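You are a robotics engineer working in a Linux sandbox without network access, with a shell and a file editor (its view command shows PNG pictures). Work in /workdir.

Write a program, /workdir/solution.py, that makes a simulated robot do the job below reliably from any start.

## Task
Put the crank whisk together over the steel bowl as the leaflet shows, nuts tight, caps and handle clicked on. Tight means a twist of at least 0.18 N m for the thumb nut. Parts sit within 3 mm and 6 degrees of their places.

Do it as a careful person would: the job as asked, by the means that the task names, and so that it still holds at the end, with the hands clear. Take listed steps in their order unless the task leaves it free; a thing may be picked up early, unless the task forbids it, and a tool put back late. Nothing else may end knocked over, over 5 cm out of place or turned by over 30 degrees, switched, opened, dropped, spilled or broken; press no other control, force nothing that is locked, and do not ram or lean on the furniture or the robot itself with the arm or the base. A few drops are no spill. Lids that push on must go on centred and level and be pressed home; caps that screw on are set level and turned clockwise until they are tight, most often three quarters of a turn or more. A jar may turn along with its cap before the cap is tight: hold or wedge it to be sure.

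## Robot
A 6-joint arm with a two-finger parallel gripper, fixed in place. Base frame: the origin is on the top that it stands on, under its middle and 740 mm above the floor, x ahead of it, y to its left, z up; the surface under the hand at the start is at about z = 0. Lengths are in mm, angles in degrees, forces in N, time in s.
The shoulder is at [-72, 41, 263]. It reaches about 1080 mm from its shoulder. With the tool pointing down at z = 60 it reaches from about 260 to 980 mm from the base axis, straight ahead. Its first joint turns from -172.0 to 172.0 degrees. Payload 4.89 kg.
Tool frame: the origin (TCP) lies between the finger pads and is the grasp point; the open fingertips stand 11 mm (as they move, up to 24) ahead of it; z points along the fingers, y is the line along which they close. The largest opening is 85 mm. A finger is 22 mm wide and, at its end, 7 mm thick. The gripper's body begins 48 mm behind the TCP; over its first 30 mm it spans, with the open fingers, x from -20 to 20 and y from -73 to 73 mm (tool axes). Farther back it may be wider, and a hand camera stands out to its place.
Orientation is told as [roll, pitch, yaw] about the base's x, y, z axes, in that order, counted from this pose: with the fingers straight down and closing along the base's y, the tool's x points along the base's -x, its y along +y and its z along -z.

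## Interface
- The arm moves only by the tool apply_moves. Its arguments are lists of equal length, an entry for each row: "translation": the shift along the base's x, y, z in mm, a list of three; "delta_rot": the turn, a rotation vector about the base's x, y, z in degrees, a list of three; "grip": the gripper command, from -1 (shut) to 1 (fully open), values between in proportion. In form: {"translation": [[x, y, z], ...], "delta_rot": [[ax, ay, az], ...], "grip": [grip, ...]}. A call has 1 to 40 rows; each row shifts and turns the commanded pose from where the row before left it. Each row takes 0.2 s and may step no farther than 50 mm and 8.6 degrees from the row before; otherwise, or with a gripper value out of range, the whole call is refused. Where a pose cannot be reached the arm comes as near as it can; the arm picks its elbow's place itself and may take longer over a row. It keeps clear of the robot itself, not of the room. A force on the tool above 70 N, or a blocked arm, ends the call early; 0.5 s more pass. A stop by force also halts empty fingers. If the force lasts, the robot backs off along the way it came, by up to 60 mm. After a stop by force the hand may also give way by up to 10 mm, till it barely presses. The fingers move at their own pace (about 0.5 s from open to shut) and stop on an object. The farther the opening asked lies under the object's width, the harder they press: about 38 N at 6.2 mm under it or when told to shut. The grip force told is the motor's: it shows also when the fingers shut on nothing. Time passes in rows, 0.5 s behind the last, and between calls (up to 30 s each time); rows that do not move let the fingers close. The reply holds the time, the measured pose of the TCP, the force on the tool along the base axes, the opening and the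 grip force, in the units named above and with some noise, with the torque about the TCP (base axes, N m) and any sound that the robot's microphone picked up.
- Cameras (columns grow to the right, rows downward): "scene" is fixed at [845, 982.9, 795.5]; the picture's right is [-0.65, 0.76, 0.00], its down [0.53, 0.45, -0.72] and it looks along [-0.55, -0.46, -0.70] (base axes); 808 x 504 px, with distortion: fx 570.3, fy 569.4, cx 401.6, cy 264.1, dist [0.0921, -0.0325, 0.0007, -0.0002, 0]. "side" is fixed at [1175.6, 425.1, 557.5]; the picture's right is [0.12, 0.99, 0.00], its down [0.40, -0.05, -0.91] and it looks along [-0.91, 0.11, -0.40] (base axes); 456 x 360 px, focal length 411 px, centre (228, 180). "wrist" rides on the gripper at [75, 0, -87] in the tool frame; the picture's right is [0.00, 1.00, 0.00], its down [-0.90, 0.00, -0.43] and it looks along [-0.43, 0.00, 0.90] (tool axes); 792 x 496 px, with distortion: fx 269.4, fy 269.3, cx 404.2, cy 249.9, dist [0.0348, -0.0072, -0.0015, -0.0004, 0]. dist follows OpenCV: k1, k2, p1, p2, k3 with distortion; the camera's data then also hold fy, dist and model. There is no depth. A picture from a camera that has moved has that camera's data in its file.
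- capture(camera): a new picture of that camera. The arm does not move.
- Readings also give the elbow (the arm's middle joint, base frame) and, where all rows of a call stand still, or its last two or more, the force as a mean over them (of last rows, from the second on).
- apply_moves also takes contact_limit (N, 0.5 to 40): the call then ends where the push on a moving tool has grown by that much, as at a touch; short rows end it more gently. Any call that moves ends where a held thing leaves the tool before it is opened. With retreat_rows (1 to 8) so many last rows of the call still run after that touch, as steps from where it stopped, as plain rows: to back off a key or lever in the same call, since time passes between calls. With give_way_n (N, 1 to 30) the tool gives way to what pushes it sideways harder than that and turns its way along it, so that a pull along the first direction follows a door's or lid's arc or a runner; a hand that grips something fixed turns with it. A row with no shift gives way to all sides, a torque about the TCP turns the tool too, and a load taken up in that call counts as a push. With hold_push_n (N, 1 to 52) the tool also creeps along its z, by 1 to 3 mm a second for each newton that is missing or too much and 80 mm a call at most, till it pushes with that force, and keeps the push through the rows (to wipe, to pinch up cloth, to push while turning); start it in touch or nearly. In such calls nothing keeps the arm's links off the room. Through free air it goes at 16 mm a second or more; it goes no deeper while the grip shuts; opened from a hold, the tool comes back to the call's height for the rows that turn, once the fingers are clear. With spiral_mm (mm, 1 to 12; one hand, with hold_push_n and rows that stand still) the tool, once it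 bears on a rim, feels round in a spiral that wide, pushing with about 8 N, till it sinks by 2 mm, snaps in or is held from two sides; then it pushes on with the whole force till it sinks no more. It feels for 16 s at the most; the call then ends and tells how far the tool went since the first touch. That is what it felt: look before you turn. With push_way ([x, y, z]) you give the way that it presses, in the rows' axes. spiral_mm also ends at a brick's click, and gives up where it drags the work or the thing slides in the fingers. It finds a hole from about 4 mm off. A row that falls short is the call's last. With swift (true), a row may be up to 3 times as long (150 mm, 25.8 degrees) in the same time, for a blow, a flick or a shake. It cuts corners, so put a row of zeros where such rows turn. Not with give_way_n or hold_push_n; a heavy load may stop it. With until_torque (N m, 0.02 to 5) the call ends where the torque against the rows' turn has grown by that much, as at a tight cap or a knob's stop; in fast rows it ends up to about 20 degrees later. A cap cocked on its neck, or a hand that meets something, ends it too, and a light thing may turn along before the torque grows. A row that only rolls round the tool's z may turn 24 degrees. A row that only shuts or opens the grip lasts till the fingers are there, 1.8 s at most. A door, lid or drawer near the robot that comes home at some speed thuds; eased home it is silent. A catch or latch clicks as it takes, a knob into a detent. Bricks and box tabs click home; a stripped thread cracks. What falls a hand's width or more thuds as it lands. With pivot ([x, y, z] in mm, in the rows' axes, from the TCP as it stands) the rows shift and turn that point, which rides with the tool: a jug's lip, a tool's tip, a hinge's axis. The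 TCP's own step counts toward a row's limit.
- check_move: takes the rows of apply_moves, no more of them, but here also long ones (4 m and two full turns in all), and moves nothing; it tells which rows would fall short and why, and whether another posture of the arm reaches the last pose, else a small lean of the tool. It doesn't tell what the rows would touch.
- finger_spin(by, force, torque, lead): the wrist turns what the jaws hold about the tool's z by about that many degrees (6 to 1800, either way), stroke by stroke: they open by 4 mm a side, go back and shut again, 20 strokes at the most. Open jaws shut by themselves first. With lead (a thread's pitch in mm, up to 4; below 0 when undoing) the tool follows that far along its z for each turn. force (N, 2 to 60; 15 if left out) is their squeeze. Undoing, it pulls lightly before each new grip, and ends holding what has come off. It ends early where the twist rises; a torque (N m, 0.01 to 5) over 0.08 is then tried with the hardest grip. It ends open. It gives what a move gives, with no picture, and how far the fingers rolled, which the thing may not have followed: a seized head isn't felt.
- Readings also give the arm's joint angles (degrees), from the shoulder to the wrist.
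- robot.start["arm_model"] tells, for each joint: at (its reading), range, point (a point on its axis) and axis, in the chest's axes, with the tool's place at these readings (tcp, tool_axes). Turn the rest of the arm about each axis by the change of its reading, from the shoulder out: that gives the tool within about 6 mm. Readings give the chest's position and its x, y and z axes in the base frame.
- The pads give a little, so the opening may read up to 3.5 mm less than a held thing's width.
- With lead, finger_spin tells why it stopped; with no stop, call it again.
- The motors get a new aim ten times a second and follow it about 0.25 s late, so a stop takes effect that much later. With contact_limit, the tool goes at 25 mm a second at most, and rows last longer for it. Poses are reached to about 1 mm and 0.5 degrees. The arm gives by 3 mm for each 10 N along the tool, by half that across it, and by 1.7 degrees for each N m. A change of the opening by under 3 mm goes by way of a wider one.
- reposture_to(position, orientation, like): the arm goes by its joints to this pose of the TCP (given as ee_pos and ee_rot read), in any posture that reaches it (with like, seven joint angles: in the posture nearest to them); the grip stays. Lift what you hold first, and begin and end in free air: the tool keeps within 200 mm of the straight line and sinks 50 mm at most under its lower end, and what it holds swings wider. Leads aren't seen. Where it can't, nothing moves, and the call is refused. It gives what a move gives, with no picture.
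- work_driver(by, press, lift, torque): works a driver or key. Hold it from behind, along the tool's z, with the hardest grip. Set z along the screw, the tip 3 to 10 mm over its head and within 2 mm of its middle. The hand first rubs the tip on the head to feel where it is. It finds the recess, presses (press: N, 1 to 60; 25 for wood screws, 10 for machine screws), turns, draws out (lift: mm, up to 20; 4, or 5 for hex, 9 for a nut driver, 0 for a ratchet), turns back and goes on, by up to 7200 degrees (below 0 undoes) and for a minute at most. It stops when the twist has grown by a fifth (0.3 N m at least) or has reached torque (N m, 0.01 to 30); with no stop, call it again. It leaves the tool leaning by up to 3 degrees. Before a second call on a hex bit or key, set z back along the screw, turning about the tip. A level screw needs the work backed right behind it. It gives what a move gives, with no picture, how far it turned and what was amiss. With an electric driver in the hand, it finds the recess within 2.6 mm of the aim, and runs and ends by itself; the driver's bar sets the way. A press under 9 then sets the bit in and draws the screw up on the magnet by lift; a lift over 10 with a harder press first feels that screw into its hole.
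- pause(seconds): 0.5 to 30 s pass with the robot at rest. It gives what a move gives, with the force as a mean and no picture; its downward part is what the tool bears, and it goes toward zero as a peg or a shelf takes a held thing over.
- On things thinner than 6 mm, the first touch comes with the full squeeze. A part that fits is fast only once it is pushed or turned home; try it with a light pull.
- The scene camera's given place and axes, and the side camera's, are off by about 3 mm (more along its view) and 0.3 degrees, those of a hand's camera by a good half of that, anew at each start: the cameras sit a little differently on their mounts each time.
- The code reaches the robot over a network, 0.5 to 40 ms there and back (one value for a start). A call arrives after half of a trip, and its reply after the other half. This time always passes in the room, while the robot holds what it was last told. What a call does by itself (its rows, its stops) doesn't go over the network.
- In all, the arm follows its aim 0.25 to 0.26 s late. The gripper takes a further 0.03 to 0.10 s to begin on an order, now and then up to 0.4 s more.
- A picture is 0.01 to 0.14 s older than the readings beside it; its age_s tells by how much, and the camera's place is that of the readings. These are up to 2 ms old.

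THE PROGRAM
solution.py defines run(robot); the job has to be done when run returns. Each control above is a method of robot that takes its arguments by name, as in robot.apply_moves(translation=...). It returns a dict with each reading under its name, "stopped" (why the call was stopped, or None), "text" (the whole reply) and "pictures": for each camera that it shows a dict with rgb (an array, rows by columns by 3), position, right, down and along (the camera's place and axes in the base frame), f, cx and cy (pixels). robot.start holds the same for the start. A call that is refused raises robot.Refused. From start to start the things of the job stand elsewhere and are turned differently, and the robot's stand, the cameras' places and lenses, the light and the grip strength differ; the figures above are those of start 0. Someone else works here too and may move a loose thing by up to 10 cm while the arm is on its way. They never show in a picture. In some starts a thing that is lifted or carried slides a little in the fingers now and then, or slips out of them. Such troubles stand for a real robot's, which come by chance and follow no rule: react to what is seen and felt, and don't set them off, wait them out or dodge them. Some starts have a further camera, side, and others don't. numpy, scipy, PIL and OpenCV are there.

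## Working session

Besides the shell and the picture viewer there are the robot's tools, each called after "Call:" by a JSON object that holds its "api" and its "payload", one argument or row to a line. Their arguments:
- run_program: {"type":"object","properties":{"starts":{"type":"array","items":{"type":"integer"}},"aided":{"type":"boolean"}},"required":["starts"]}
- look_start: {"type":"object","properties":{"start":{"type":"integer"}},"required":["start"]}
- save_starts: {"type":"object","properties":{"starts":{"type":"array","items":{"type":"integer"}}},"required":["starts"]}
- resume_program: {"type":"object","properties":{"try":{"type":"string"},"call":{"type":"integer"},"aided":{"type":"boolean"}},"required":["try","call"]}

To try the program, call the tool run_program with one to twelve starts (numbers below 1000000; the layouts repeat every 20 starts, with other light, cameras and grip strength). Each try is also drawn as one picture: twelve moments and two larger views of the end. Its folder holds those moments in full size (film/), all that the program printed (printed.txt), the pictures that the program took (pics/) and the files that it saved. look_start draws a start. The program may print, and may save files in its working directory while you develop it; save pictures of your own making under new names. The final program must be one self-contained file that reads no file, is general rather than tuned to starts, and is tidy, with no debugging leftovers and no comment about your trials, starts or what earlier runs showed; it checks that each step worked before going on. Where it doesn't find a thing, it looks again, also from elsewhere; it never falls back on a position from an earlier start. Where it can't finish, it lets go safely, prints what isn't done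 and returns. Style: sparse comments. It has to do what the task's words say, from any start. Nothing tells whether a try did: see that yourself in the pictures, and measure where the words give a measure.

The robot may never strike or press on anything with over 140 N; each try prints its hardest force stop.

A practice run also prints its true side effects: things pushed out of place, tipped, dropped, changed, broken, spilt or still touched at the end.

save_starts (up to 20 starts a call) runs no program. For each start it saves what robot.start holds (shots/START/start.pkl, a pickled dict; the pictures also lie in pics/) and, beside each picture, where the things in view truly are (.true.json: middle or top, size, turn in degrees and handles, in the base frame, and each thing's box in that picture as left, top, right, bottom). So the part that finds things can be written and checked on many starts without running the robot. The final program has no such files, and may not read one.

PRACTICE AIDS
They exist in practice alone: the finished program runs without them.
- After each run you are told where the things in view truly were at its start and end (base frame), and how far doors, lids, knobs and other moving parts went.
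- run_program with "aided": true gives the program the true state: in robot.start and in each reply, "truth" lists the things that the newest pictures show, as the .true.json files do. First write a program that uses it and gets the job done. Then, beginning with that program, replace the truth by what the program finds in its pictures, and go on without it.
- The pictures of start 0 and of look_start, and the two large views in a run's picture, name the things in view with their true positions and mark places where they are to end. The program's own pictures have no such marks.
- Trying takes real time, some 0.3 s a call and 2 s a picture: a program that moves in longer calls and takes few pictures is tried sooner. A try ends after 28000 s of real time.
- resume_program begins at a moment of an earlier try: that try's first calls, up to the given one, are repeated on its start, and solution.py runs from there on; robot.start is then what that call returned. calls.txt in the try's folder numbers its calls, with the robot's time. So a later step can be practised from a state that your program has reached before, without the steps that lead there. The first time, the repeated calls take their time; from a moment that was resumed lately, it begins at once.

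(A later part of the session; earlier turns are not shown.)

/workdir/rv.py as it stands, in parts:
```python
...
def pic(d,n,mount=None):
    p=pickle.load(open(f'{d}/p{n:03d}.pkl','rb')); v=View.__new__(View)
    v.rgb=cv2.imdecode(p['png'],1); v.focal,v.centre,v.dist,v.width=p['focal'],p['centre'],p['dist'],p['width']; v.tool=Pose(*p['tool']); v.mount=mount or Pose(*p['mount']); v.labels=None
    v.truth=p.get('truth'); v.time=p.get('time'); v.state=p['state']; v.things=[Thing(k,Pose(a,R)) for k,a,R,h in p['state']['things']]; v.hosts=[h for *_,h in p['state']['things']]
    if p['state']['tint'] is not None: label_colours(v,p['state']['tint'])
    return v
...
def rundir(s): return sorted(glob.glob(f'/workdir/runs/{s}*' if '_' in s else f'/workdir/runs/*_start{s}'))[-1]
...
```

```bash
cd /workdir && cat src/i_job.py src/z_debug.py
```

```text
# ---------------------------------------------------------------- the job

# How far over its seat a part first meets its host, the push that seats it, and the way it must still be screwed down.
Joint = collections.namedtuple("Joint", "entry force thread clicks", defaults=(0.0, False))
JOINTS = {"ring": Joint(5, 6), "bowl": Joint(12, 6), "spacer": Joint(65, 8), "bridge": Joint(25, 8), "nut": Joint(13, 6, thread=8),
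          "whisk": Joint(99, 6), "gear": Joint(28, 6), "cap": Joint(10, 6, clicks=True), "funnel": Joint(28, 6), "crank": Joint(57, 8),
          "handle": Joint(18, 6, clicks=True), "blue cap": Joint(12, 6, clicks=True)}
ORDER = ["ring", "bowl", "spacer", "spacer", "bridge", "nut", "nut", "whisk", "whisk", "gear", "gear", "cap", "cap", "funnel", "crank",
         "handle", "blue cap"]
TURNING = {"nut": 90.0, "gear": 35.0}
NUT_TORQUE, NUT_PITCH = 0.28, 1.25
AWKWARD = 10.0


class Job:
    def __init__(self, robot):
        self.robot, self.arm = robot, Arm(robot)
        self.scene = Scene(robot, self.arm)
        self.mishaps = (Trouble, robot.Refused)
        self.grip, self.lay, self.safe, self.done = None, None, None, 0
        self.barred, self.located, self.holds = [], set(), {}

    def assemble(self):
        self.scene.survey()
        stand = self.make_room()
        self.located.add(stand)
        recess, top = Pose(18 * Z), upright(133 * Z, 0 if stand.pose.into(SHOULDER)[1] < 0 else 180)
        self.clear_site([*Thing("bowl", stand.pose @ recess).solids, *Thing("bridge", stand.pose @ top).solids])
        self.install("ring", stand, recess)
        bowl = self.install("bowl", stand, recess)
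        self.adjust(bowl, bowl, self.bowl_correction, 1.5)
        for side in (-1, 1):
            self.install("spacer", stand, Pose([side * POST, 0, 93]))
        bridge = self.install("bridge", stand, top)
        for side in (-1, 1):
            self.install("nut", stand, Pose([side * POST, 0, 145]))
        whisks = [self.install("whisk", bridge, Pose([side * SPINDLE, 0, 12])) for side in (-1, 1)]
        for whisk in whisks:
            self.install("gear", whisk, Pose(4 * Z))
        for whisk in whisks:
            self.install("cap", whisk, Pose(22 * Z))
        self.install("funnel", bridge, Pose([0, TAB, -16]))
        crank = self.install("crank", bridge, Pose(16 * Z))
        handle = self.install("handle", crank, Pose([CRANK_ARM, 0, 45]))
        self.install("blue cap", bridge, Pose(61 * Z))
        self.adjust(crank, handle, self.crank_correction, 2.5)
        self.locate(stand)
        self.adjust(bowl, bowl, self.bowl_correction, 2.2)

    def install(self, kind, host, seat):
        self.barred = []
        for attempt in range(12):
            log("==", kind, attempt, self.arm.reply["time_s"], time.process_time())  #D
            if self.done >= UNTIL: raise Missing("the test ends here")  #D
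            try:
                self.recover()
                self.find_lost(host.pose @ seat)
                if host not in self.located:
                    self.locate(host)
                thing = self.fetch(kind, host.pose @ seat)
                self.build_in(thing, host, seat)
                self.done += 1
                return thing
            except self.mishaps as mishap:
                log("TROUBLE", str(mishap))  #D
                reason = mishap
        raise Trouble(f"the {kind} could not be built in: {reason}")

    def recover(self):
        """Backs out of whatever went wrong, and sets down a held part."""
        if self.safe is not None:
            safe, self.safe = self.safe, None
            self.arm.follow([safe], 8)
        if self.arm.held is not None:
            self.set_down()

    def find_lost(self, goal=None):
        thing, self.arm.lost = self.arm.lost, None
        if thing is not None and not (goal and self.fell_into_place(thing, goal)):
            self.scene.fallen[thing.kind] = thing.pose.axis
            self.scene.seek(thing)

    def fell_into_place(self, thing, goal):
        """Whether a part that was let go over its seat is now on it or part of the way down."""
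        if norm(flat(thing.pose.p - goal.p)) > 15:
            return False
        poses = [Pose(goal.p + height * Z, thing.pose.R) for height in np.arange(0, JOINTS[thing.kind].entry, 7)]
        thing.pose = poses[0]
        return self.scene.measure(thing, slides(Z), poses) and self.in_sight(thing, self.scene.picture())

    def leave(self):
        """Ends with an empty hand, clear of everything."""
        for attempt in range(3):
            try:
                self.recover()
                any(self.scene.travel(self.arm.aim.shifted(rise * Z)) for rise in (90, 45))
                return
            except self.mishaps:
                continue

    # ------------------------------------------------------------ taking and setting down

    def plan_to_build(self, thing, goal):
        grips = [grip for grip in grips_of(thing) if grip.cost < MAKESHIFT and (thing.kind != "nut" or grip.tool.axis[2] < -0.999)]
        return choose(self.scene, thing, grips, [goal], JOINTS[thing.kind].entry, TURNING.get(thing.kind, 0), self.barred)

    def plan_to_move(self, things, without=()):
        """A way to put one of the things on a free spot: turned up if it has tipped over, or else as it lies."""
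        def plan(thing, tilt):
            spots = free_spots(self.scene, thing, tilt, thing.pose.roll)
            return choose(self.scene, thing, grips_of(thing), spots, 0, 0, self.barred, without)

        return cheapest(plan(thing, righted(thing.kind, thing.pose.tilt)) or tipped(thing) and plan(thing, thing.pose.tilt)
                        for thing in things)

    def plan_to_clear(self, things, moved):
        """A way to move the nearest loose part that makes it harder to get at one of these things."""
        def distance(other):
            return min(norm(flat(other.pose.p - thing.pose.p)) for thing in things)

        near = [other for other in self.scene.things
                if other.host is None and other.kind in JOINTS and other not in moved and 0 < distance(other) < 190]
        free = self.plan_to_move(things, near)
        if free is None:
            return None
        tool = free.thing.pose @ free.spin @ free.grip.tool
        way = passing(tool, [free.back]) + passing(tool, free.lift) + [tool]
        hand = np.vstack([pose.out(points) for pose in way for points in (*hand_skin(round(free.grip.opening)),
                                                                          free.grip.tool.into(skin_of(free.thing.kind)))])
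        gaps = {other: Obstacles(other.solids).gap(hand) for other in near}
        plans = (self.plan_to_move([other]) for other in sorted(near, key=gaps.get)[:2] if gaps[other] < 12)
        return next(filter(None, plans), None)

    def next_move(self, things, goal, moved):
        """A plan to build one of the things in, or else to move it or a neighbour; tells which of the two it is."""
        direct = cheapest(self.plan_to_build(thing, goal) for thing in things)
        if direct and direct.cost < AWKWARD:
            return direct, True
        things = [thing for thing in things if tipped(thing) or thing not in moved]
        aside = self.plan_to_move(things)
        if things and not (aside and aside.cost - aside.grip.cost < AWKWARD):
            aside = cheapest([aside, self.plan_to_clear(things, moved)])
        return (direct, True) if direct and not (aside and aside.cost + 2 < direct.cost) else (aside, False)

    def fetch(self, kind, goal):
        """Takes a loose part in a way that suits its seat; first makes room or moves it if there is no good way."""
        moved = []
        for attempt in range(6):
            plan, direct = self.next_move(self.scene.loose(kind), goal, moved)
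            if plan is None:
                break
            self.pick(plan)
            if direct:
                return plan.thing
            self.set_down()
            moved.append(plan.thing)
        self.barred = []
        self.scene.seek(self.scene.loose(kind)[0])
        raise Trouble("no way to take it")

    def in_sight(self, thing, view):
        share = likeness(thing, [view], self.scene.cover(thing))
        log("   share", share or -1.0)  #D
        return share is None or share > 0.5

    def confirm(self, thing):
        """Makes sure that a loose part is where it is taken to be."""
        scene = self.scene
        view, before = scene.picture(), thing.pose
        matched = scene.refine(thing, [view], 5, doubt=4)
        log("  confirm", thing.pose.p, thing.pose.p - before.p, matched)  #D
        share = likeness(thing, [view], scene.cover(thing))
        if share is not None and matched < (0.45 if share < 0.5 else 0.12 if thing.kind in VIVID and share > 0.8 else 0.25):
            if thing.fell:
                scene.fallen[thing.kind] = thing.pose.axis
            scene.seek(thing)
            raise Trouble("it is not where it was")

    def pick(self, plan):
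        arm, thing, self.grip = self.arm, plan.thing, plan.grip
        log("  plan", thing.kind, thing.pose.tilt, angle_between(plan.grip.tool.axis, -Z), plan.grip.width, plan.grip.opening, plan.cost, plan.lift)  #D
        tool = thing.pose @ plan.spin @ plan.grip.tool
        if not (self.scene.travel(tool.shifted(plan.back), plan.grip.opening) and arm.reaches([tool])):
            self.barred.append(tool)
            raise Trouble("no way there")
        self.confirm(thing)
        thing.pose = thing.pose @ plan.spin
        tool, self.lay = thing.pose @ plan.grip.tool, thing.pose
        self.safe = tool.shifted(plan.back)
        arm.settle(self.safe, 1.5)
        if not arm.feel(tool.shifted(0.03 * plan.back), 12):
            self.barred.append(tool)
            raise Trouble("the hand met something")
        arm.settle(tool, 0.7)
        arm.grip(0)
        if not self.take_hold(thing, tool):
            arm.grip(plan.grip.opening)
            raise Trouble("the grasp missed")
        self.safe = tool.shifted(plan.lift[-1])
        if not all(arm.feel(tool.shifted(shift), 15) for shift in plan.lift):
            self.barred.append(tool)
            arm.feel(tool, 8)
            self.release(None)
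            raise Trouble("it is caught")
        self.safe = None
        if DROPS and DROPS[0][0] == thing.kind: test_drop(self)  #D

    def take_hold(self, thing, tool):
        """Notes how the part sits in the shut fingers, if they have it as planned."""
        arm, grip = self.arm, self.grip
        log("  width", arm.width, grip.width)  #D
        if abs(arm.width - grip.width + 0.5) > (4 if grip.cost < MAKESHIFT else 9) or arm.width < 0.6:
            return False
        pose = arm.tool @ grip.tool.inverse().shifted(arm.tool.into(tool.p) * (X + Z))
        level = slides(unit(cross(Z, arm.tool.R[:, 1])))
        seen, matched = fit(thing.shape, pose, [self.scene.picture()], level, self.scene.cover(thing), 6, True, 1.0)
        log("   held", (seen.p - pose.p) @ arm.tool.R, matched)  #D
        thing.pose = seen if matched > 0.45 else pose
        if norm(thing.pose.p - pose.p) > 4 and grip.cost < MAKESHIFT:
            return False
        thing.hand_over(arm)
        arm.held = thing
        return True

    def regard(self):
        """Measures whether the held part has slid down between the fingers."""
        thing = self.arm.held
        pose, matched = fit(thing.shape, thing.pose, [self.scene.picture()], slides(Z), self.scene.cover(thing), 9, True)
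        log("  in hand", pose.p[2] - thing.pose.p[2], matched)  #D
        if matched > 0.45 and norm(pose.p - thing.pose.p) > 1.2:
            thing.pose = pose

    def carry(self, seats, entry, turning=0.0):
        """Takes the held part over the handiest of the seats; returns its pose there, or None if there is no way."""
        thing = self.arm.held
        for strain, pose in placings(self.scene, thing, self.grip.tool, self.grip.width + 10, seats, entry, turning, 8):
            if self.scene.travel(pose.shifted((entry + POISE) * Z) @ thing.seat.inverse()):
                self.safe = self.arm.aim
                self.regard()
                return pose
        return None

    def release(self, host):
        arm = self.arm
        thing = arm.let_go(host)
        roomy = Clearance(self.scene.solids(thing), self.grip.opening).of_hand(arm.tool) > 1
        arm.grip(self.grip.opening if roomy else self.grip.width + 10)
        self.withdraw(thing)

    def withdraw(self, thing):
        arm = self.arm
        self.safe = arm.aim.shifted(easiest_way_in(Clearance(self.scene.solids(thing), arm.opening), arm.aim, thing)[1])
        arm.follow([self.safe], 12)
        self.safe = None

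    def set_down(self):
        """Puts the held part on bare table: as it should stand if the grasp allows that, else as it is held."""
        arm, scene, thing = self.arm, self.scene, self.arm.held
        tilt, roll = self.lay.tilt, self.lay.roll
        rest = self.carry(free_spots(scene, thing, righted(thing.kind, tilt), roll), 0) or self.carry(free_spots(scene, thing, tilt, roll), 0)
        if rest is None:
            raise Trouble("no way to a free spot")
        arm.feel(rest.shifted(6 * Z) @ thing.seat.inverse(), 8)
        arm.press(4, 10)
        arm.ease()
        self.release(None)
        thing.pose = Pose(flat(thing.pose.p) + resting(thing.kind, rest.tilt, 0, roll).p[2] * Z, rest.R)
        if not (thing.fell and thing.kind in TILTS and scene.examine(thing, rest.axis)):
            self.confirm(thing)

    # ------------------------------------------------------------ building in

    def locate(self, host):
        """Measures a part that others are to go on; tells whether it was seen."""
        self.located.add(host)
        if host.kind == "crank":
            return self.scene.measure(host, TURN, [host.pose @ spin for spin in spins(15)], LEVER, 10)
        if host.kind == "stand":
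            return self.scene.measure(host, SLIDE_TURN, [host.pose @ upright(ZERO, yaw) for yaw in (0, -3, 3, -6, 6)], search=16)
        return self.scene.measure(host, SLIDE if host.kind == "whisk" else SLIDE_TURN, search=8)

    def build_in(self, thing, host, seat):
        arm, joint = self.arm, JOINTS[thing.kind]
        goal = self.carry([host.pose @ seat], joint.entry, TURNING.get(thing.kind, 0))
        if goal is None:
            raise Trouble("no way to its place")
        seat = host.pose.inverse() @ goal
        for attempt in range(2):
            start = (goal @ thing.seat.inverse()).shifted((joint.entry + 7) * Z)
            if arm.feel(start, 8):
                arm.settle(start)
            if self.lower(thing, goal, joint, 3 + 2 * attempt):
                break
            arm.follow([arm.aim.shifted((self.safe.p[2] - arm.aim.p[2]) * Z), self.safe], 6)
            self.regard()
        else:
            self.located.discard(host)
            self.set_down()
            if thing.fell and joint.clicks:
                thing.pose = resting(thing.kind, 180, 0).shifted(flat(thing.pose.p))
            raise Trouble("it does not go in")
        arm.ease()
        self.holds[thing] = self.grip._replace(tool=host.pose.inverse() @ arm.tool)
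        if joint.thread:
            self.tighten(thing, goal)
        else:
            self.release(None)
        thing.host, thing.seat = host, seat
        if not self.in_sight(thing, self.scene.picture()) and not self.scene.measure(thing, SLIDE):
            thing.hand_over(None)
            arm.lost = thing
            raise Trouble("it did not stay in its place")

    def lower(self, thing, goal, joint, spiral):
        """Lets the held part down to its seat by feel; tells whether it is home."""
        arm, close = self.arm, min((joint.entry - joint.thread) / 2, 4.5)
        arm.heard = ""

        def left():
            return thing.pose.p[2] - goal.p[2] - joint.thread

        def clicked():
            return joint.clicks and arm.heard.rfind("snap") > arm.heard.rfind("pop")

        for stage in range(4):
            before = np.inf
            while -6 < left() < before - 2 and not clicked():
                before = left()
                arm.press(joint.force, int(np.clip(before, 0, 75) / 3) + 4)
                log("   at", thing.pose.p - goal.p, np.array(arm.reply["force"]))  #D
            before = left()
            if before < close or clicked():
                break
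            if thing.kind == "gear" and 11 < before < 21:
                axis, start = Pose(thing.pose.p), arm.aim
                angles = [*np.arange(2, 33, 2.0), *np.arange(24, -33, -2.0)][:40]
                arm.send([axis @ upright(ZERO, angle) @ axis.inverse() @ start for angle in angles],
                         hold_push_n=joint.force, push_way=[0, 0, -1])
            else:
                arm.press(joint.force, spiral_mm=spiral)
            log("   felt", thing.pose.p - goal.p, np.array(arm.reply["force"]))  #D
            if left() > before - 1.5:
                wedged = "held from two sides" in (arm.reply["stopped"] or "")
                self.regard()
                close += 3 * (wedged and joint.entry - joint.thread > 10)
                break
        if not clicked() and (norm(flat(thing.pose.p - goal.p)) > 4.5 or not -7 < left() < close):
            return False
        for force in (10, 14, 19) if joint.clicks else ():
            if not clicked():
                arm.press(force, 6)
                log("   push", force, thing.pose.p - goal.p, np.array(arm.reply["force"]))  #D
        return clicked() or not joint.clicks

    def tighten(self, thing, goal):
        arm, top = self.arm, self.arm.tool.p[2]
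        arm.let_go(None)
        arm.heard = ""
        for attempt in range(5):
            if "rose to the torque" not in arm.heard:
                arm.take(self.robot.finger_spin(by=1800, force=15, torque=NUT_TORQUE, lead=NUT_PITCH))
                log("   spun", top - arm.tool.p[2], arm.width)  #D
        thing.pose = thing.pose.shifted((arm.tool.p[2] - top) * Z)
        tight = "rose to the torque" in arm.heard and thing.pose.p[2] - goal.p[2] < 4.5
        arm.grip(max(arm.width, 42))
        self.withdraw(thing)
        if not tight:
            raise Trouble("it does not run down tight")

    # ------------------------------------------------------------ moving things a little

    def nudge(self, thing, grip, goal, force, rise=0.0):
        """Takes hold of a part where the grip's tool is and slides it to the goal; returns the pose at which the hand let go."""
        arm, tool = self.arm, grip.tool
        try:
            if self.scene.travel(tool.shifted(-50 * tool.axis), grip.opening):
                self.safe = arm.aim
                if arm.feel(tool, 10):
                    arm.settle(tool)
                    arm.grip(0)
                    grasp = thing.pose.inverse() @ arm.tool
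                    way = [(pose @ grasp).shifted(rise * Z) for pose in (thing.pose, *line(thing.pose, goal))]
                    arm.follow([*way, goal @ grasp], 2, contact_limit=force)
                    arm.settle(goal @ grasp, 0.4)
                    thing.pose, tool = goal, arm.tool
        finally:
            if self.safe is not None:
                self.safe = arm.aim.shifted(-50 * arm.aim.axis)
                arm.grip(grip.opening)
                self.recover()
        return tool

    def make_room(self):
        """Pulls the stand forward where it is too near the robot for the nuts to be turned; returns it."""
        scene, home = self.scene, self.scene.all("stand")[0].pose
        for attempt in range(6):
            stand = scene.loose("stand")[0]
            grip, goal, met = way_to_drag(scene, stand, home) or (None, None, [])
            if grip is None:
                break
            log("  drag", grip.tool.p, grip.tool.axis, goal.p - stand.pose.p, goal.yaw - stand.pose.yaw, len(met))  #D
            if met:
                self.put_aside(self.plan_to_move(met))
                continue
            with contextlib.suppress(*self.mishaps):
                self.nudge(stand, grip, goal, 40, 8)
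            if not self.locate(stand):
                scene.seek(stand)
        return scene.loose("stand")[0]

    def put_aside(self, plan):
        with contextlib.suppress(*self.mishaps):
            if plan is not None:
                self.pick(plan)
        with contextlib.suppress(*self.mishaps):
            self.recover()
        self.find_lost()

    def clear_site(self, site):
        """Moves away the parts that these solids, once they are built up, would make hard to reach."""
        scene = self.scene
        for thing in [thing for thing in scene.things if thing.kind in JOINTS and thing.kind not in HOLLOW]:
            if self.arm.held is None and thing in scene.things and Obstacles(site).gap(thing.skin, far=200) < 130:
                scene.unknown = site
                later = self.plan_to_move([thing])
                scene.unknown = []
                now = self.plan_to_move([thing]) if later is None or later.cost > AWKWARD else None
                log("  site", thing.kind, now and now.cost, later and later.cost)  #D
                if now and (later is None or later.cost > now.cost + 5):
                    self.put_aside(now)

    def bowl_correction(self, bowl, within):
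        if self.scene.measure(bowl, SLIDE, search=6) and norm(flat(bowl.seat.p)) > within:
            return bowl.host.pose @ Pose(bowl.seat.p * Z, bowl.seat.R)
        return None

    def crank_correction(self, crank, within):
        self.locate(crank)
        return crank.host.pose @ Pose(crank.seat.p) if abs(crank.seat.yaw) > within else None

    def adjust(self, thing, handle, correction, within):
        """Takes hold again and moves a built-in part to the pose that correction asks for, if any."""
        for attempt in range(3):
            goal, last = correction(thing, within), self.holds[handle]
            log("  adjust", thing.kind, thing.seat.p, thing.seat.yaw)  #D
            if goal is None:
                return
            grip = hold_on(self.scene, handle, last._replace(tool=handle.host.pose @ last.tool))
            with contextlib.suppress(*self.mishaps):
                tool = self.nudge(thing, grip, goal, 10, float(thing is handle))
                self.holds[handle] = grip._replace(tool=handle.host.pose.inverse() @ tool)


def run(robot):
    job = Job(robot)
    try:
        job.assemble()
    except (Trouble, Missing, robot.Refused) as trouble:
        print(f"Stopped, as {trouble}. Not built in: {', '.join(ORDER[job.done:])}.")
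    finally:  #D
        dump(job.scene)  #D
    job.leave()


import pickle, time  #D
DEBUG = {"n": 0, "calls": 0}  #D
#D
#D
def log(*items):  #D
    def text(x):  #D
        if isinstance(x, (float, np.floating)): return f"{x:.2f}"  #D
        if isinstance(x, np.ndarray): return "[" + " ".join(f"{v:.1f}" for v in x.ravel()) + "]"  #D
        if isinstance(x, (list, tuple)): return "(" + " ".join(map(text, x)) + ")"  #D
        return str(x)  #D
    with open("log.txt", "a") as f: print(*map(text, items), file=f)  #D
#D
#D
def note(reply):  #D
    DEBUG["calls"] += 1  #D
    with open("replies.txt", "a") as f: print(DEBUG["calls"], reply["text"].replace("\n", " | "), file=f)  #D
    sounds = [line for line in reply["text"].splitlines() if any(w in line for w in ("sound", "heard", "click", "thud", "crack"))]  #D
    if reply["stopped"] or sounds: log("   ! call", DEBUG["calls"], str(reply["stopped"]).split(";")[0][:110], *sounds)  #D
#D
#D
def keep(view, scene, reply):  #D
    DEBUG["n"] += 1  #D
    log(f"   pic {DEBUG['n']}")  #D
    pickle.dump(dict(tool=(view.tool.p, view.tool.R), width=view.width, mount=(view.mount.p, view.mount.R), focal=view.focal, centre=view.centre, dist=view.dist, png=cv2.imencode(".png", view.rgb)[1], state=state(scene), truth=reply.get("truth"), time=scene.arm.reply["time_s"]), open(f"p{DEBUG['n']:03d}.pkl", "wb"))  #D
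#D
#D
def state(scene):  #D
    hosts = [None if t.host is None else -1 if t.host is scene.arm else scene.things.index(t.host) for t in scene.things]  #D
    return dict(things=[(t.kind, t.pose.p, t.pose.R, h) for t, h in zip(scene.things, hosts)], tint=scene.tint, half=scene.half, table=None if scene.table is None else (scene.table.p, scene.table.R))  #D
#D
#D
def dump(scene):  #D
    import resource  #D
    log("END", scene.arm.reply["time_s"], time.process_time(), resource.getrusage(resource.RUSAGE_SELF).ru_maxrss // 1000, "MB")  #D
    pickle.dump(state(scene), open("end.pkl", "wb"))  #D
#D
#D
DROPS, UNTIL = [("spacer", 65, 50), ("nut", 70, 60), ("gear", 75, 60), ("cap", 70, 60), ("funnel", 70, 60), ("crank", 80, 50), ("handle", 60, 50), ("blue cap", 70, 60)], 99  #D
#D
#D
def test_drop(job):  #D
    kind, tilt, height = DROPS.pop(0)  #D
    arm, scene, thing = job.arm, job.scene, job.arm.held  #D
    log("TEST DROP", kind, tilt, height)  #D
    spots = [spot.shifted(height * Z) for spot in free_spots(scene, thing, tilt, 90)]  #D
    if job.carry(spots, 0) is None: log("   no way to drop"); return  #D
    job.safe = None  #D
    arm.lost = arm.let_go(None)  #D
    arm.grip(arm.width + 25)  #D
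    raise Trouble("test drop")  #D
```

```bash
cd /workdir && sed -n 258,318p src/g_scene.py; sed -n 1,28p src/h_plans.py
```

```text
            kind, [rest.shifted(level * Z) for rest in tumbles(kind)], 10 if kind == "whisk" else 3)]
        return sorted((thing for thing, level in found if abs(self.level_under(thing) - level) < 12), key=lambda thing: -thing.score)

    def best_match(self, search, kind, tumbled):
        """The likeliest thing of a kind, fitted to the pictures, and how sure it is."""
        best, surest = None, 0.0
        for thing in self.candidates(search, kind, tumbled):
            matched = 0.6 if kind == "leaflet" else self.refine(thing, search.views, 12 if kind in LARGE else 6)
            sure = thing.score + (2 * matched - 0.5 if kind == "whisk" else max(matched, 0.5 * (kind in LARGE)))
            log("  candidate", kind, thing.pose.p, thing.pose.tilt, thing.score, matched)  #D
            if sure > surest:
                best, surest = thing, sure
            if sure > 1.1:
                break
        return best, surest

    def identify(self, search, kinds=STOCK, thorough=False):
        """Adds the missing things that the search shows, the plainest first."""
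        for bar, anyhow in ((1.1, False), (0.75, False), (0.7, True))[:2 + thorough]:
            for kind in self.missing(kinds):
                for attempt in range(3):
                    tumbled = anyhow or kind in self.fallen
                    thing, sure = self.best_match(search, kind, tumbled) if self.missing([kind]) else (None, 0)
                    if sure < bar:
                        break
                    self.things.append(thing)
                    search.explain(thing)
                    if tumbled and kind in TILTS and not self.examine(thing, self.fallen.get(kind, Z)):
                        self.things.remove(thing)
        self.fallen = {kind: axis for kind, axis in self.fallen.items() if self.missing([kind])}

    def forget_moved(self, views, middle, span):
        """Drops the loose parts near a place that the views no longer show there."""
        near = [thing for thing in self.things if thing.host is None and thing.kind not in ("leaflet", "stand", "rack")
                and norm(flat(thing.pose.p - middle)) < span]
        shares = [likeness(thing, views, self.cover(thing)) for thing in near]
        gone = [thing for thing, share in zip(near, shares) if share is not None and share < 0.35]
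        log("  gone", [(thing.kind, share) for thing, share in zip(near, shares) if share is not None and share < 0.7])  #D
        self.things = [thing for thing in self.things if thing not in gone]

    def seek(self, thing):
        """Looks round its last place for a part that is not there any more."""
        self.things.remove(thing)
        middle, span = flat(thing.pose.p) + 10 * Z, 150 + norm(LOOKS[thing.kind].inner[:, :2]).max()
        views = self.inspect(middle + sheet_of((-span, span), (-span, span), 0, 40), middle + 70 * circle(4), 330, 3)
        if views:
            self.forget_moved(views, middle, span)
            self.identify(Search(views, Pose(flat(middle)), (span + 50, span + 50), self.things), thorough=True)

    def loose(self, kind):
        """The parts of this kind that are not built in yet; looks all over the table if none is known."""
        for attempt in range(3):
            found = [thing for thing in self.all(kind) if thing.host is None]
            if found:
                return found
            if attempt < 2:
                views = self.overview()
                self.forget_moved(views, self.table.p, np.inf)
                views += self.inspect_all(views, self.things)
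                self.identify(Search(views, self.table, self.half, self.things), thorough=True)
        raise Missing(f"the {kind} is not to be found")


# ---------------------------------------------------------------- choosing grasps

HOVER, POISE, MAKESHIFT = 65.0, 24.0, 12.0
# A grip gives the tool in the part's axes; one that costs MAKESHIFT or more is only good for moving the part aside.
Grip = collections.namedtuple("Grip", "tool width opening cost")
Plan = collections.namedtuple("Plan", "thing grip spin back lift cost")
LEANS = (0, 8, -8, 15, -15, 22, -22, 30, -30, 45, -45)


def grips_at(tool, width, cost):
    """A wide grip, and one for tight places."""
    return [Grip(tool, width, width + 18, cost), Grip(tool, width, width + 10, cost + 2)]


def pinch(width, floor, lean, yaw=0.0, centre=ZERO, cost=0.0):
    """Grips with the pads' lowest corner at the height floor of the part."""
    tool, sine = tool_pose(ZERO, yaw, lean), np.sin(np.radians(lean))
    tips = centre + (floor + 11 * abs(sine)) * Z + 12 * sine * heading(yaw)
    return grips_at(tool.shifted(tips - tip_ahead(width) * tool.axis), width, cost + abs(lean) / 12 + (lean > 0) * lean / 60)


def rolled(grip, roll):
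    """The same grip from a hand that leans sideways."""
    tips = Pose(grip.tool.out(tip_ahead(grip.width) * Z))
    tool = tips @ Pose(ZERO, turn(roll * heading(bearing(grip.tool.R[:, 1]) + 90))) @ tips.inverse() @ grip.tool
    lowest = tool.out(hand_skin(round(grip.opening))[0])[:, 2].min()
```

```bash
cd /workdir && cat src/e_arm.py src/f_room.py
```

```text
# ---------------------------------------------------------------- the arm

SHOULDER = np.array([60.0, 0.0, 263.0])
UPPER_ARM, FOREARM, WRIST_ASIDE, WRIST_AHEAD, HAND_LENGTH = 425.0, 392.0, 134.0, 100.0, 242.0
JOINT_RANGE = np.array([[-168, 168], [-90, 110], [12, 161], [-60, 268], [18, 162], [-171, 171]])
MOUNT_PLATE = box((-115, 160), (-215, 135), (0, 100))
BASE_COLUMN = rod(78, 100, 335, SHOULDER[0])
POLE = rod(29, 100, 1200, -85, -170)
ELBOW_LID = 38 * circle(6)


def leeway(q):
    return np.minimum(q - JOINT_RANGE[:, 0], JOINT_RANGE[:, 1] - q).min()


def posture(tool, slack=0.0):
    """The joint angles for a pose of the tool, elbow up, or None if it is out of range."""
    wrist = tool.p - HAND_LENGTH * tool.axis - SHOULDER
    if np.hypot(*wrist[:2]) < WRIST_ASIDE + 15:
        return None
    swing = bearing(wrist) - np.degrees(np.arcsin(WRIST_ASIDE / np.hypot(*wrist[:2])))
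    out, left = heading(swing), heading(swing + 90)
    ahead = unit(cross(tool.axis, left))
    x, z = (wrist - WRIST_AHEAD * ahead) @ np.c_[out, Z]
    bend = np.arccos(np.clip((x * x + z * z - UPPER_ARM ** 2 - FOREARM ** 2) / (2 * UPPER_ARM * FOREARM), -1, 1))
    lift = np.arctan2(x, z) - np.arctan2(FOREARM * np.sin(bend), UPPER_ARM + FOREARM * np.cos(bend))
    q = np.degrees([np.radians(swing), lift, bend, lift + bend - np.arctan2(-ahead[2], ahead @ out), np.arccos(tool.axis @ left),
                    np.arctan2(tool.R[:, 0] @ cross(ahead, tool.axis), -tool.R[:, 0] @ ahead)])
    return q if leeway(q) >= -slack else None


def skeleton(q):
    """The tool's pose at these joint angles, and balls (x, y, z, radius) along the upper arm, forearm and wrist."""
    out, left = heading(q[0]), heading(q[0] + 90)
    pitch = q[1] + q[2] - q[3]
    upper, fore, ahead, down = (out * np.sin(a) + Z * np.cos(a) for a in np.radians([q[1], q[1] + q[2], pitch + 90, pitch + 180]))
    elbow = SHOULDER + UPPER_ARM * upper
    end = elbow + FOREARM * fore
    wrist = end + WRIST_ASIDE * left + WRIST_AHEAD * ahead
    axis = left * np.cos(np.radians(q[4])) + down * np.sin(np.radians(q[4]))
    x = turn(q[5] * axis) @ -ahead

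    def balls(a, b, count, radius):
        return np.append(a, radius) + np.outer(np.arange(count) / (count - 1), np.append(b - a, 0))

    lid = np.c_[elbow + 187 * left + ELBOW_LID @ [out, Z, left], np.full(len(ELBOW_LID), 22)]
    return (Pose(wrist + HAND_LENGTH * axis, np.c_[x, cross(axis, x), axis]),
            np.vstack([balls(SHOULDER + 138 * left, elbow + 138 * left, 9, 58), lid]), balls(elbow + 7 * left, end + 7 * left, 10, 50),
            np.vstack([balls(end - 10 * left, end + WRIST_ASIDE * left, 4, 50), balls(wrist - 115 * ahead, wrist, 4, 48),
                       balls(wrist - 20 * axis, wrist + 90 * axis, 4, 46)]))


def line(a, b, gap=15.0):
    count = int(max(norm(b.p - a.p) / gap, norm(turn_vector(b.R @ a.R.T)) / 8)) + 1
    return [a.toward(b, (i + 1) / count) for i in range(count)]


class Arm:
    """Turns poses into rows and keeps track of the commanded pose."""

    def __init__(self, robot):
        self.robot, self.reply = robot, robot.start
        self.aim, self.opening, self.heard, self.held, self.lost = self.tool, self.width, "", None, None

    @property
    def tool(self):
        return Pose(self.reply["ee_pos"], Rotation.from_euler("xyz", self.reply["ee_rot"], degrees=True).as_matrix() @ DOWN)

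    pose = tool

    @property
    def width(self):
        return float(np.clip(self.reply["grip_width"], 0, 85))

    def rows(self, poses):
        """The rows through these poses, rounded as the robot takes them, and where they end."""
        shifts, turns, at = [], [], self.aim
        for pose in poses:
            shifts.append((pose.p - at.p).round(1))
            turns.append(turn_vector(pose.R @ at.R.T).round(2))
            at = at.nudged(np.r_[shifts[-1], turns[-1]])
        grip = float(np.clip(self.opening / 42.5 - 1, -1, 1))
        return dict(translation=np.array(shifts).tolist(), delta_rot=np.array(turns).tolist(), grip=[grip] * len(poses)), at

    def take(self, reply, aim=None):
        self.reply = reply
        self.heard += reply["text"]
        note(reply)  #D
        self.aim = self.tool if aim is None or reply["stopped"] or norm(aim.p - self.tool.p) > 12 else aim
        if self.held is not None and (self.width < 0.6 or "left the tool" in (reply["stopped"] or "")):
            self.lost = self.let_go(None)
            raise Trouble(f"the {self.lost.kind} slipped out of the fingers")
        return reply

    def let_go(self, host):
        thing, self.held = self.held, None
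        thing.hand_over(host)
        return thing

    def send(self, poses, **options):
        rows, end = self.rows(poses)
        return self.take(self.robot.apply_moves(**rows, **options), None if "hold_push_n" in options else end)

    def reaches(self, poses):
        picks = np.unique(np.linspace(0, len(poses) - 1, 40).round().astype(int))
        try:
            verdict = self.robot.check_move(**self.rows([poses[i] for i in picks])[0])
            if verdict.get("would fall short"): log("   short:", verdict["text"][:200])  #D
            return not verdict.get("would fall short")
        except self.robot.Refused:
            return True

    def follow(self, poses, step, **options):
        """Goes through the poses, easing in and out, at step mm a row (one number, or one for each pose)."""
        steps, poses = np.broadcast_to(step, len(poses)), [self.aim, *poses]
        marks = np.cumsum([0] + [max(norm(b.p - a.p) / step, norm(turn_vector(b.R @ a.R.T)) / np.clip(step / 3, 2, 8), 1e-6)
                                 for a, b, step in zip(poses, poses[1:], steps)])
        ramp = 2 if steps.max() > 6 else 0
        count = int(np.ceil(marks[-1])) + ramp
        pace = np.minimum(np.minimum(np.arange(count) + 0.5, count - np.arange(count) - 0.5) / max(ramp, 0.5), 1)
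        places = np.minimum(np.interp(np.cumsum(pace) / pace.sum() * marks[-1], marks, np.arange(len(poses))), len(poses) - 1.000001)
        rows = [poses[int(place)].toward(poses[int(place) + 1], place % 1) for place in places]
        for first in range(0, count, 40):
            batch = rows[first:first + 40]
            stopped = self.send(batch, **options)["stopped"]
            if stopped or norm(self.tool.p - batch[-1].p) > 12 or angle_between(self.tool.axis, batch[-1].axis) > 3:
                raise Trouble(f"the arm stopped on its way ({stopped or 'it fell short'})")

    def feel(self, goal, limit, step=4.0):
        """Goes straight to a pose unless something is in the way; tells whether it got there."""
        return not self.send(line(self.aim, goal, step)[:40], contact_limit=limit)["stopped"] and norm(self.tool.p - goal.p) < 5

    def settle(self, goal, within=0.5):
        """Corrects the pose till the measured one is over the goal, or the tool bears on something."""
        for attempt in range(10):
            error = self.tool.p - goal.p
            there = norm(error[:2]) < within and abs(error[2]) < 2 * within + 0.3 and norm(turn_vector(self.tool.R @ goal.R.T)) < 0.4
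            if there or norm(np.array(self.reply["force"])) > 7:
                return
            drift = self.tool.p - self.aim.p
            self.aim = Pose(self.aim.p + np.where(np.abs(drift) > 1.3, 0.8, 0.35) * drift, self.tool.R)
            if not self.feel(goal.shifted(0.2 * heading(137 * attempt)), 10, 3):
                return

    def grip(self, opening):
        self.opening = opening
        return self.send([self.aim])

    def press(self, force, rows=5, **options):
        return self.send([self.aim] * rows, hold_push_n=force, push_way=[0, 0, -1], **options)

    def ease(self):
        """Takes the push off the tool."""
        self.follow([self.aim.shifted(0.2 * np.clip(self.reply["force"][2], 0.5, 30) * Z)], 2)
        self.aim = self.tool


# ---------------------------------------------------------------- keeping clear

def with_margin(gap, margin):
    """A gap less its margin, most of which may be given up where there is no other way."""
    return max(gap - margin, gap / margin - 0.25) if gap > 0 else gap - margin


class Clearance:
    """Tells how far the arm, the hand and its load stay from the table, the robot and the given solids."""
    BODY, POST = Obstacles([BASE_COLUMN, POLE]), Obstacles([POLE])

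    def __init__(self, solids, width, load=None):
        self.obstacles = Obstacles([MOUNT_PLATE, *solids])
        self.fingers, self.hand = hand_skin(round(width))
        self.load = load

    def of_hand(self, tool):
        fingers, hand = tool.out(self.fingers), tool.out(self.hand)
        if fingers[:, 2].min() < 0.7:
            return -1.0
        gap = min(self.obstacles.gap(fingers) - 1, with_margin(self.obstacles.gap(hand), 4), hand[:, 2].min() - 4)
        if self.load is not None:
            load = tool.out(self.load)
            gap = min(gap, self.obstacles.gap(load) - 2, load[:, 2].min() - 2)
        return gap

    def of_arm(self, q):
        tool, upper, fore, wrist = skeleton(q)
        balls = np.vstack([upper[2:], fore, wrist])
        hand = np.vstack([tool.out(self.hand[::5]), *([] if self.load is None else [tool.out(self.load[::5])])])
        outer = np.vstack([np.c_[hand, np.zeros(len(hand))], wrist])
        inner = np.vstack([upper[:9], fore[:5]])
        own = (norm(outer[:, None, :3] - inner[:, :3]) - outer[:, None, 3] - inner[:, 3]).min()
        return min(with_margin(self.obstacles.gap(balls[:, :3], balls[:, 3]), 8), (balls[:, 2] - balls[:, 3]).min() - 8, own,
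                   self.BODY.gap(outer[:, :3], outer[:, 3]), self.POST.gap(balls[3:, :3], balls[3:, 3]))

    def strain(self, poses):
        """How tight a short way is; infinite where it is blocked or out of reach."""
        total, last = 0.0, None
        for tool in poses:
            q = posture(tool)
            if q is None or (last is not None and np.abs(q - last).max() > 45):
                return np.inf
            gap, last = min(self.of_hand(tool), self.of_arm(q)), q
            if gap < 0:
                return np.inf
            total += 12 / (gap + 1) + 4 / (leeway(q) + 3)
        return total / len(poses)

    def gap(self, tool):
        q = posture(tool, 30)
        return -99.0 if q is None else min(self.of_hand(tool), self.of_arm(q), 10 * leeway(q))

    def lowest(self, tool):
        return min(tool.out(points)[:, 2].min() for points in (self.fingers, self.hand, self.load) if points is not None)


class Lattice:
    """Poses round the joints' straight way from start to goal: shifted to the sides, and to several heights."""
    ASIDE, LEVELS = np.arange(-200, 201, 50.0), np.array([40, 70, 105, 140, 175, 210, 250, 290, 340, 400])

    def __init__(self, clearance, start, goal):
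        first, last = posture(start, np.inf), posture(goal, np.inf)
        count = int(np.abs((last - first) * [2, 2, 1.5, 1, 1, 0.7]).max() / 7) + 2
        self.clearance, self.spine = clearance, [start, *(skeleton(q)[0] for q in np.linspace(first, last, count + 1)[1:-1]), goal]
        lows = np.array([clearance.lowest(tool) for tool in self.spine])
        self.levels = np.unique([*self.LEVELS[np.abs(self.LEVELS[:, None] - lows[[0, -1]]).min(1) > 12], *lows[[0, -1]]])
        chord = flat(goal.p - start.p)
        aside = unit(cross(Z, chord) if norm(chord) > 60 else flat(goal.p - SHOULDER))
        ground = np.array([tool.p - low * Z for tool, low in zip(self.spine, lows)])[:, None] + self.ASIDE[:, None] * aside
        self.places = ground[:, :, None] + self.levels[:, None] * Z
        self.nodes = np.arange(self.places[..., 0].size).reshape(self.places.shape[:3])
        self.ends = [self.nodes[i, len(self.ASIDE) // 2, np.searchsorted(self.levels, lows[i])] for i in (0, -1)]

    def pose(self, node):
        index = np.unravel_index(node, self.nodes.shape)
        return Pose(self.places[index], self.spine[index[0]].R)

    def links(self):
        """The nodes at both ends of each link, and its length, in which turning counts too."""
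        padded = np.pad(self.nodes, 1, constant_values=-1)
        pairs = np.hstack([[self.nodes.ravel(), np.roll(padded, shift, (0, 1, 2))[1:-1, 1:-1, 1:-1].ravel()]
                           for shift in itertools.product((0, -1), (-1, 0, 1), (-1, 0, 1)) if any(shift)])
        a, b = pairs[:, pairs[1] >= 0]
        turned_by = np.cumsum([0] + [norm(turn_vector(u.R @ v.R.T)) for u, v in zip(self.spine, self.spine[1:])])
        spots = np.c_[self.places.reshape(-1, 3), np.repeat(3 * turned_by, self.nodes[0].size)]
        return a, b, norm(spots[b] - spots[a]) + 1

    def way(self, tolls):
        """The cheapest clear way with the gap before each of its poses, or None; gaps are worked out only where needed."""
        (a, b, lengths), (start, goal) = self.links(), self.ends
        gaps = np.full(self.nodes.size, np.nan)
        gaps[start] = self.clearance.gap(self.pose(start))
        least, guesses, narrows = min(gaps[start] - 0.5, 0), np.full(self.nodes.size, 99.0), np.full(len(a), np.nan)

        def price(gap):
            return np.where(gap < least, np.inf, (np.maximum(25 - gap, 0) / 5) ** 3)

        for _ in range(200):
            gap = np.where(np.isnan(gaps), guesses, gaps)
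            rates = tolls.ravel() + price(gap)
            weights = lengths * (1 + (rates[a] + rates[b]) / 2 + price(np.nan_to_num(narrows, nan=99.0)))
            cost, before = dijkstra(sparse.csr_matrix((weights, (a, b)), 2 * gaps.shape), indices=start, return_predecessors=True)
            if cost[goal] == np.inf:
                return None
            path = [goal]
            while path[0] != start:
                path.insert(0, before[path[0]])
            fresh = [node for node in path if np.isnan(gaps[node])]
            for node in fresh:
                gaps[node] = self.clearance.gap(self.pose(node))
                if gaps[node] < 20 and self.clearance.of_hand(self.pose(node)) <= gaps[node]:
                    below = slice(node - node % len(self.levels), node)
                    guesses[below] = np.minimum(guesses[below], max(gaps[node], 1))
            if fresh:
                continue
            used = [np.flatnonzero((a == u) & (b == v))[0] for u, v in zip(path, path[1:])]
            unsure = [i for i in used if np.isnan(narrows[i]) and gaps[a[i]] + gaps[b[i]] < lengths[i] + 10]
            for i in unsure:
                narrows[i] = min(map(self.clearance.gap, line(self.pose(a[i]), self.pose(b[i]), 10)))
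            if all(narrows[i] > min(gaps[a[i]], gaps[b[i]], 25) - 3 and narrows[i] >= least for i in unsure):
                return [self.pose(node) for node in path[1:]], np.fmin(np.minimum(gaps[a], gaps[b]), narrows)[used]
        return None
```

```bash
cd /workdir && cat lg.sh; ls runs | tail -15; ./lg.sh 16 '== whisk' 150
```

```text
#!/bin/bash
# lg.sh START [from-regex] [lines]
d=$(ls -d runs/*_start$1 2>/dev/null | tail -1); [[ $1 == *_* ]] && d=runs/$1
grep -v "candidate\|   seen" $d/log.txt | sed 's/stopped in row [0-9]*: //; s/it sank and bears again, or is held from two sides/SANK/' | cut -c1-130 | awk -v r="${2:-.}" '$0~r{f=1} f' | head -${3:-60} | tr '\n' '|' | sed 's/| */|/g; s/|==/\n==/g; s/-0\.0\b/0/g; s/\b0\.0\b/0/g; s/\.00\b//g'; echo
025_start16
025_start17
025_start18
025_start2
025_start7
027_start0
027_start10
027_start11
027_start12
027_start14
027_start15
027_start16
027_start19
027_start3
027_start4
== whisk 0 1427.30 373.98|pic 137|pic 138|pic 139|measure bridge [0.6 -1.3 0] [0 0 0.3] 0.82 3|plan whisk 85.20 60 9 27 4.11 ([0 0 70.0])|pic 140|confirm [281.9 749.6 25.7] [0 -0.1 0] 0.70|width 9.20 9|pic 141|held [-0.7 0 0.3] 0.61|pic 142|in hand 0.11 0.68|at [0.4 -0.1 65.1] [-0.4 0.1 -0.5]|at [0.7 -0.2 30.4] [0.3 0 -1.2]|at [0.4 0.2 10.5] [0.5 -0.3 -1.0]|at [0.3 0.3 2.0] [0.2 0.9 -0.4]|at [0.1 0.4 -0.9] [0.8 -0.2 7.3]|at [0.1 0.5 -0.9] [0.4 -0.4 7.2]|pic 143|share -1
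== whisk 0 1492 383.96|plan whisk 26.88 90 7 25 15 ([14.0 0 12.0] [14.0 0 70.0])|pic 144|confirm [91.2 668.0 91.9] [0.5 -1.2 0] 0.57|width 10.20 7|pic 145|held [-0.3 0 -0.7] 0.63|pic 146|in hand -7.74 0.13|! call 355 the force on the tool changed by as much as was asked|pic 147|confirm [428.0 474.9 24.6] [0.1 2.4 0] 0.28|plan whisk 85 45 9 27 3.48 ([0 0 70.0])|pic 148|confirm [425.4 473.0 24.6] [-2.7 -2.0 0] 0.39|width 0 9|TROUBLE the grasp missed
== whisk 1 1545.70 397.22|plan whisk 85 45 9 27 3.49 ([0 0 70.0])|pic 149|confirm [426.2 468.4 24.6] [0.8 -4.6 0] 0.31|width 0.20 9|TROUBLE the grasp missed
== whisk 2 1559.70 398.78|plan whisk 85 45 9 27 3.49 ([0 0 70.0])|pic 150|confirm [426.0 467.0 24.6] [-0.2 -1.4 0] 0.36|width 0.20 9|TROUBLE the grasp missed
== whisk 3 1572 400.34|plan whisk 85 45 9 27 3.50 ([0 0 70.0])|pic 151|confirm [426.2 465.8 24.6] [0.2 -1.2 0] 0.34|width 0 9|TROUBLE the grasp missed
== whisk 4 1586.40 401.80|plan whisk 85 45 9 27 3.50 ([0 0 70.0])|pic 152|confirm [426.1 466.7 24.6] [-0.1 0.9 0] 0.36|width 0 9|TROUBLE the grasp missed
== whisk 5 1597.60 402.94|plan whisk 85 45 9 27 3.50 ([0 0 70.0])|pic 153|confirm [426.3 466.9 24.6] [0.2 0.2 0] 0.40|width 0.30 9|TROUBLE the grasp missed
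== whisk 6 1609.30 404.35|plan whisk 85 45 9 27 3.50 ([0 0 70.0])|pic 154|confirm [426.0 467.2 24.6] [-0.2 0.3 0] 0.39|width 0 9|TROUBLE the grasp missed
== whisk 7 1621.60 405.84|plan whisk 85 45 9 27 3.50 ([0 0 70.0])|pic 155|confirm [426.2 467.4 24.6] [0.2 0.2 0] 0.40|width 0 9|TROUBLE the grasp missed
== whisk 8 1633.30 407.41|plan whisk 85 45 9 27 3.49 ([0 0 70.0])|pic 156|confirm [426.0 467.8 24.6] [-0.2 0.4 0] 0.41|width 0 9|TROUBLE the grasp missed
== whisk 9 1644.90 408.92|plan whisk 85 45 9 27 3.49 ([0 0 70.0])|pic 157|confirm [426.0 467.0 24.6] [-0.1 -0.8 0] 0.38|width 0 9|TROUBLE the grasp missed
== whisk 10 1657.80 410.41|plan whisk 85 45 9 27 3.49 ([0 0 70.0])|pic 158|confirm [425.5 466.8 24.6] [-0.5 -0.2 0] 0.34|width 0 9|TROUBLE the grasp missed
== whisk 11 1670.80 411.83|plan whisk 85 45 9 27 3.50 ([0 0 70.0])|pic 159|confirm [425.9 466.7 24.6] [0.4 -0.2 0] 0.35|width 0 9|TROUBLE the grasp missed|END 1682.40 413.39 298 MB|
```

```bash
cd /workdir && cat rv.py && python3 - <<'E'
import rv
d=rv.rundir('16')
for n in (143,144,145,146,147,148,149,159):
    v=rv.pic(d,n)
    tr=v.truth if hasattr(v,'truth') else None
    if tr:
        print(n,[ (t.get('name'),t.get('middle'),t.get('tilt'),t.get('turn')) for t in tr if 'whisk' in str(t.get('name'))])
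E
python3 rv.py 16 3 0.7 - 144 145 146 147 148 159
```

```text
from dev import *
import dev,json
dev.log=lambda *a:None
def pic(d,n,mount=None):
    p=pickle.load(open(f'{d}/p{n:03d}.pkl','rb')); v=View.__new__(View)
    v.rgb=cv2.imdecode(p['png'],1); v.focal,v.centre,v.dist,v.width=p['focal'],p['centre'],p['dist'],p['width']; v.tool=Pose(*p['tool']); v.mount=mount or Pose(*p['mount']); v.labels=None
    v.truth=p.get('truth'); v.time=p.get('time'); v.state=p['state']; v.things=[Thing(k,Pose(a,R)) for k,a,R,h in p['state']['things']]; v.hosts=[h for *_,h in p['state']['things']]
    if p['state']['tint'] is not None: label_colours(v,p['state']['tint'])
    return v
def draw(v,kinds=None,scale=1.0,crop=None):
    im=cv2.resize(v.rgb[...,::-1].copy(),None,fx=scale,fy=scale,interpolation=cv2.INTER_CUBIC if scale>1 else cv2.INTER_AREA)
    for t in v.things:
        if len(t.shape.edges) and (kinds is None or t.kind in kinds):
            for q in Trace(v,t.shape,t.pose,[s for o in v.things if o is not t for s in o.cover],1,True).pixel: cv2.circle(im,tuple(np.rint(((q+.5)*scale-.5)*8).astype(int).tolist()),5,(255,0,255),-1,cv2.LINE_AA,3)
    if crop: im=im[int(crop[1]*scale):int(crop[3]*scale),int(crop[0]*scale):int(crop[2]*scale)]
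    return im
def rundir(s): return sorted(glob.glob(f'/workdir/runs/{s}*' if '_' in s else f'/workdir/runs/*_start{s}'))[-1]
if __name__=='__main__':
    # rv.py start cols scale crop n n n
    d=rundir(sys.argv[1]); crop=None if sys.argv[4]=='-' else list(map(int,sys.argv[4].split(','))); ims=[]
    for n in sys.argv[5:]:
        im=draw(pic(d,int(n)),None,float(sys.argv[3]),crop).copy(); cv2.putText(im,n,(3,16),0,.6,(0,255,0),2); ims.append(im)
    sheet(ims,int(sys.argv[2]))
143 [('whisk stand', None, 0, None), ('wire whisk', None, 26, None), ('wire whisk', None, 0, None)]
144 [('whisk stand', None, 0, None), ('wire whisk', None, 26, None), ('wire whisk', None, 0, None)]
145 [('whisk stand', None, 0, None), ('wire whisk', None, 26, None), ('wire whisk', None, 0, None)]
146 [('whisk stand', None, 0, None), ('wire whisk', None, 129, None), ('wire whisk', None, 0, None)]
147 [('whisk stand', None, 0, None), ('wire whisk', None, 129, None), ('wire whisk', None, 0, None)]
148 [('whisk stand', None, 0, None), ('wire whisk', None, 129, None), ('wire whisk', None, 0, None)]
149 [('whisk stand', None, 0, None), ('wire whisk', None, 129, None), ('wire whisk', None, 0, None)]
159 [('whisk stand', None, 0, None), ('wire whisk', None, 129, None), ('wire whisk', None, 0, None)]
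```

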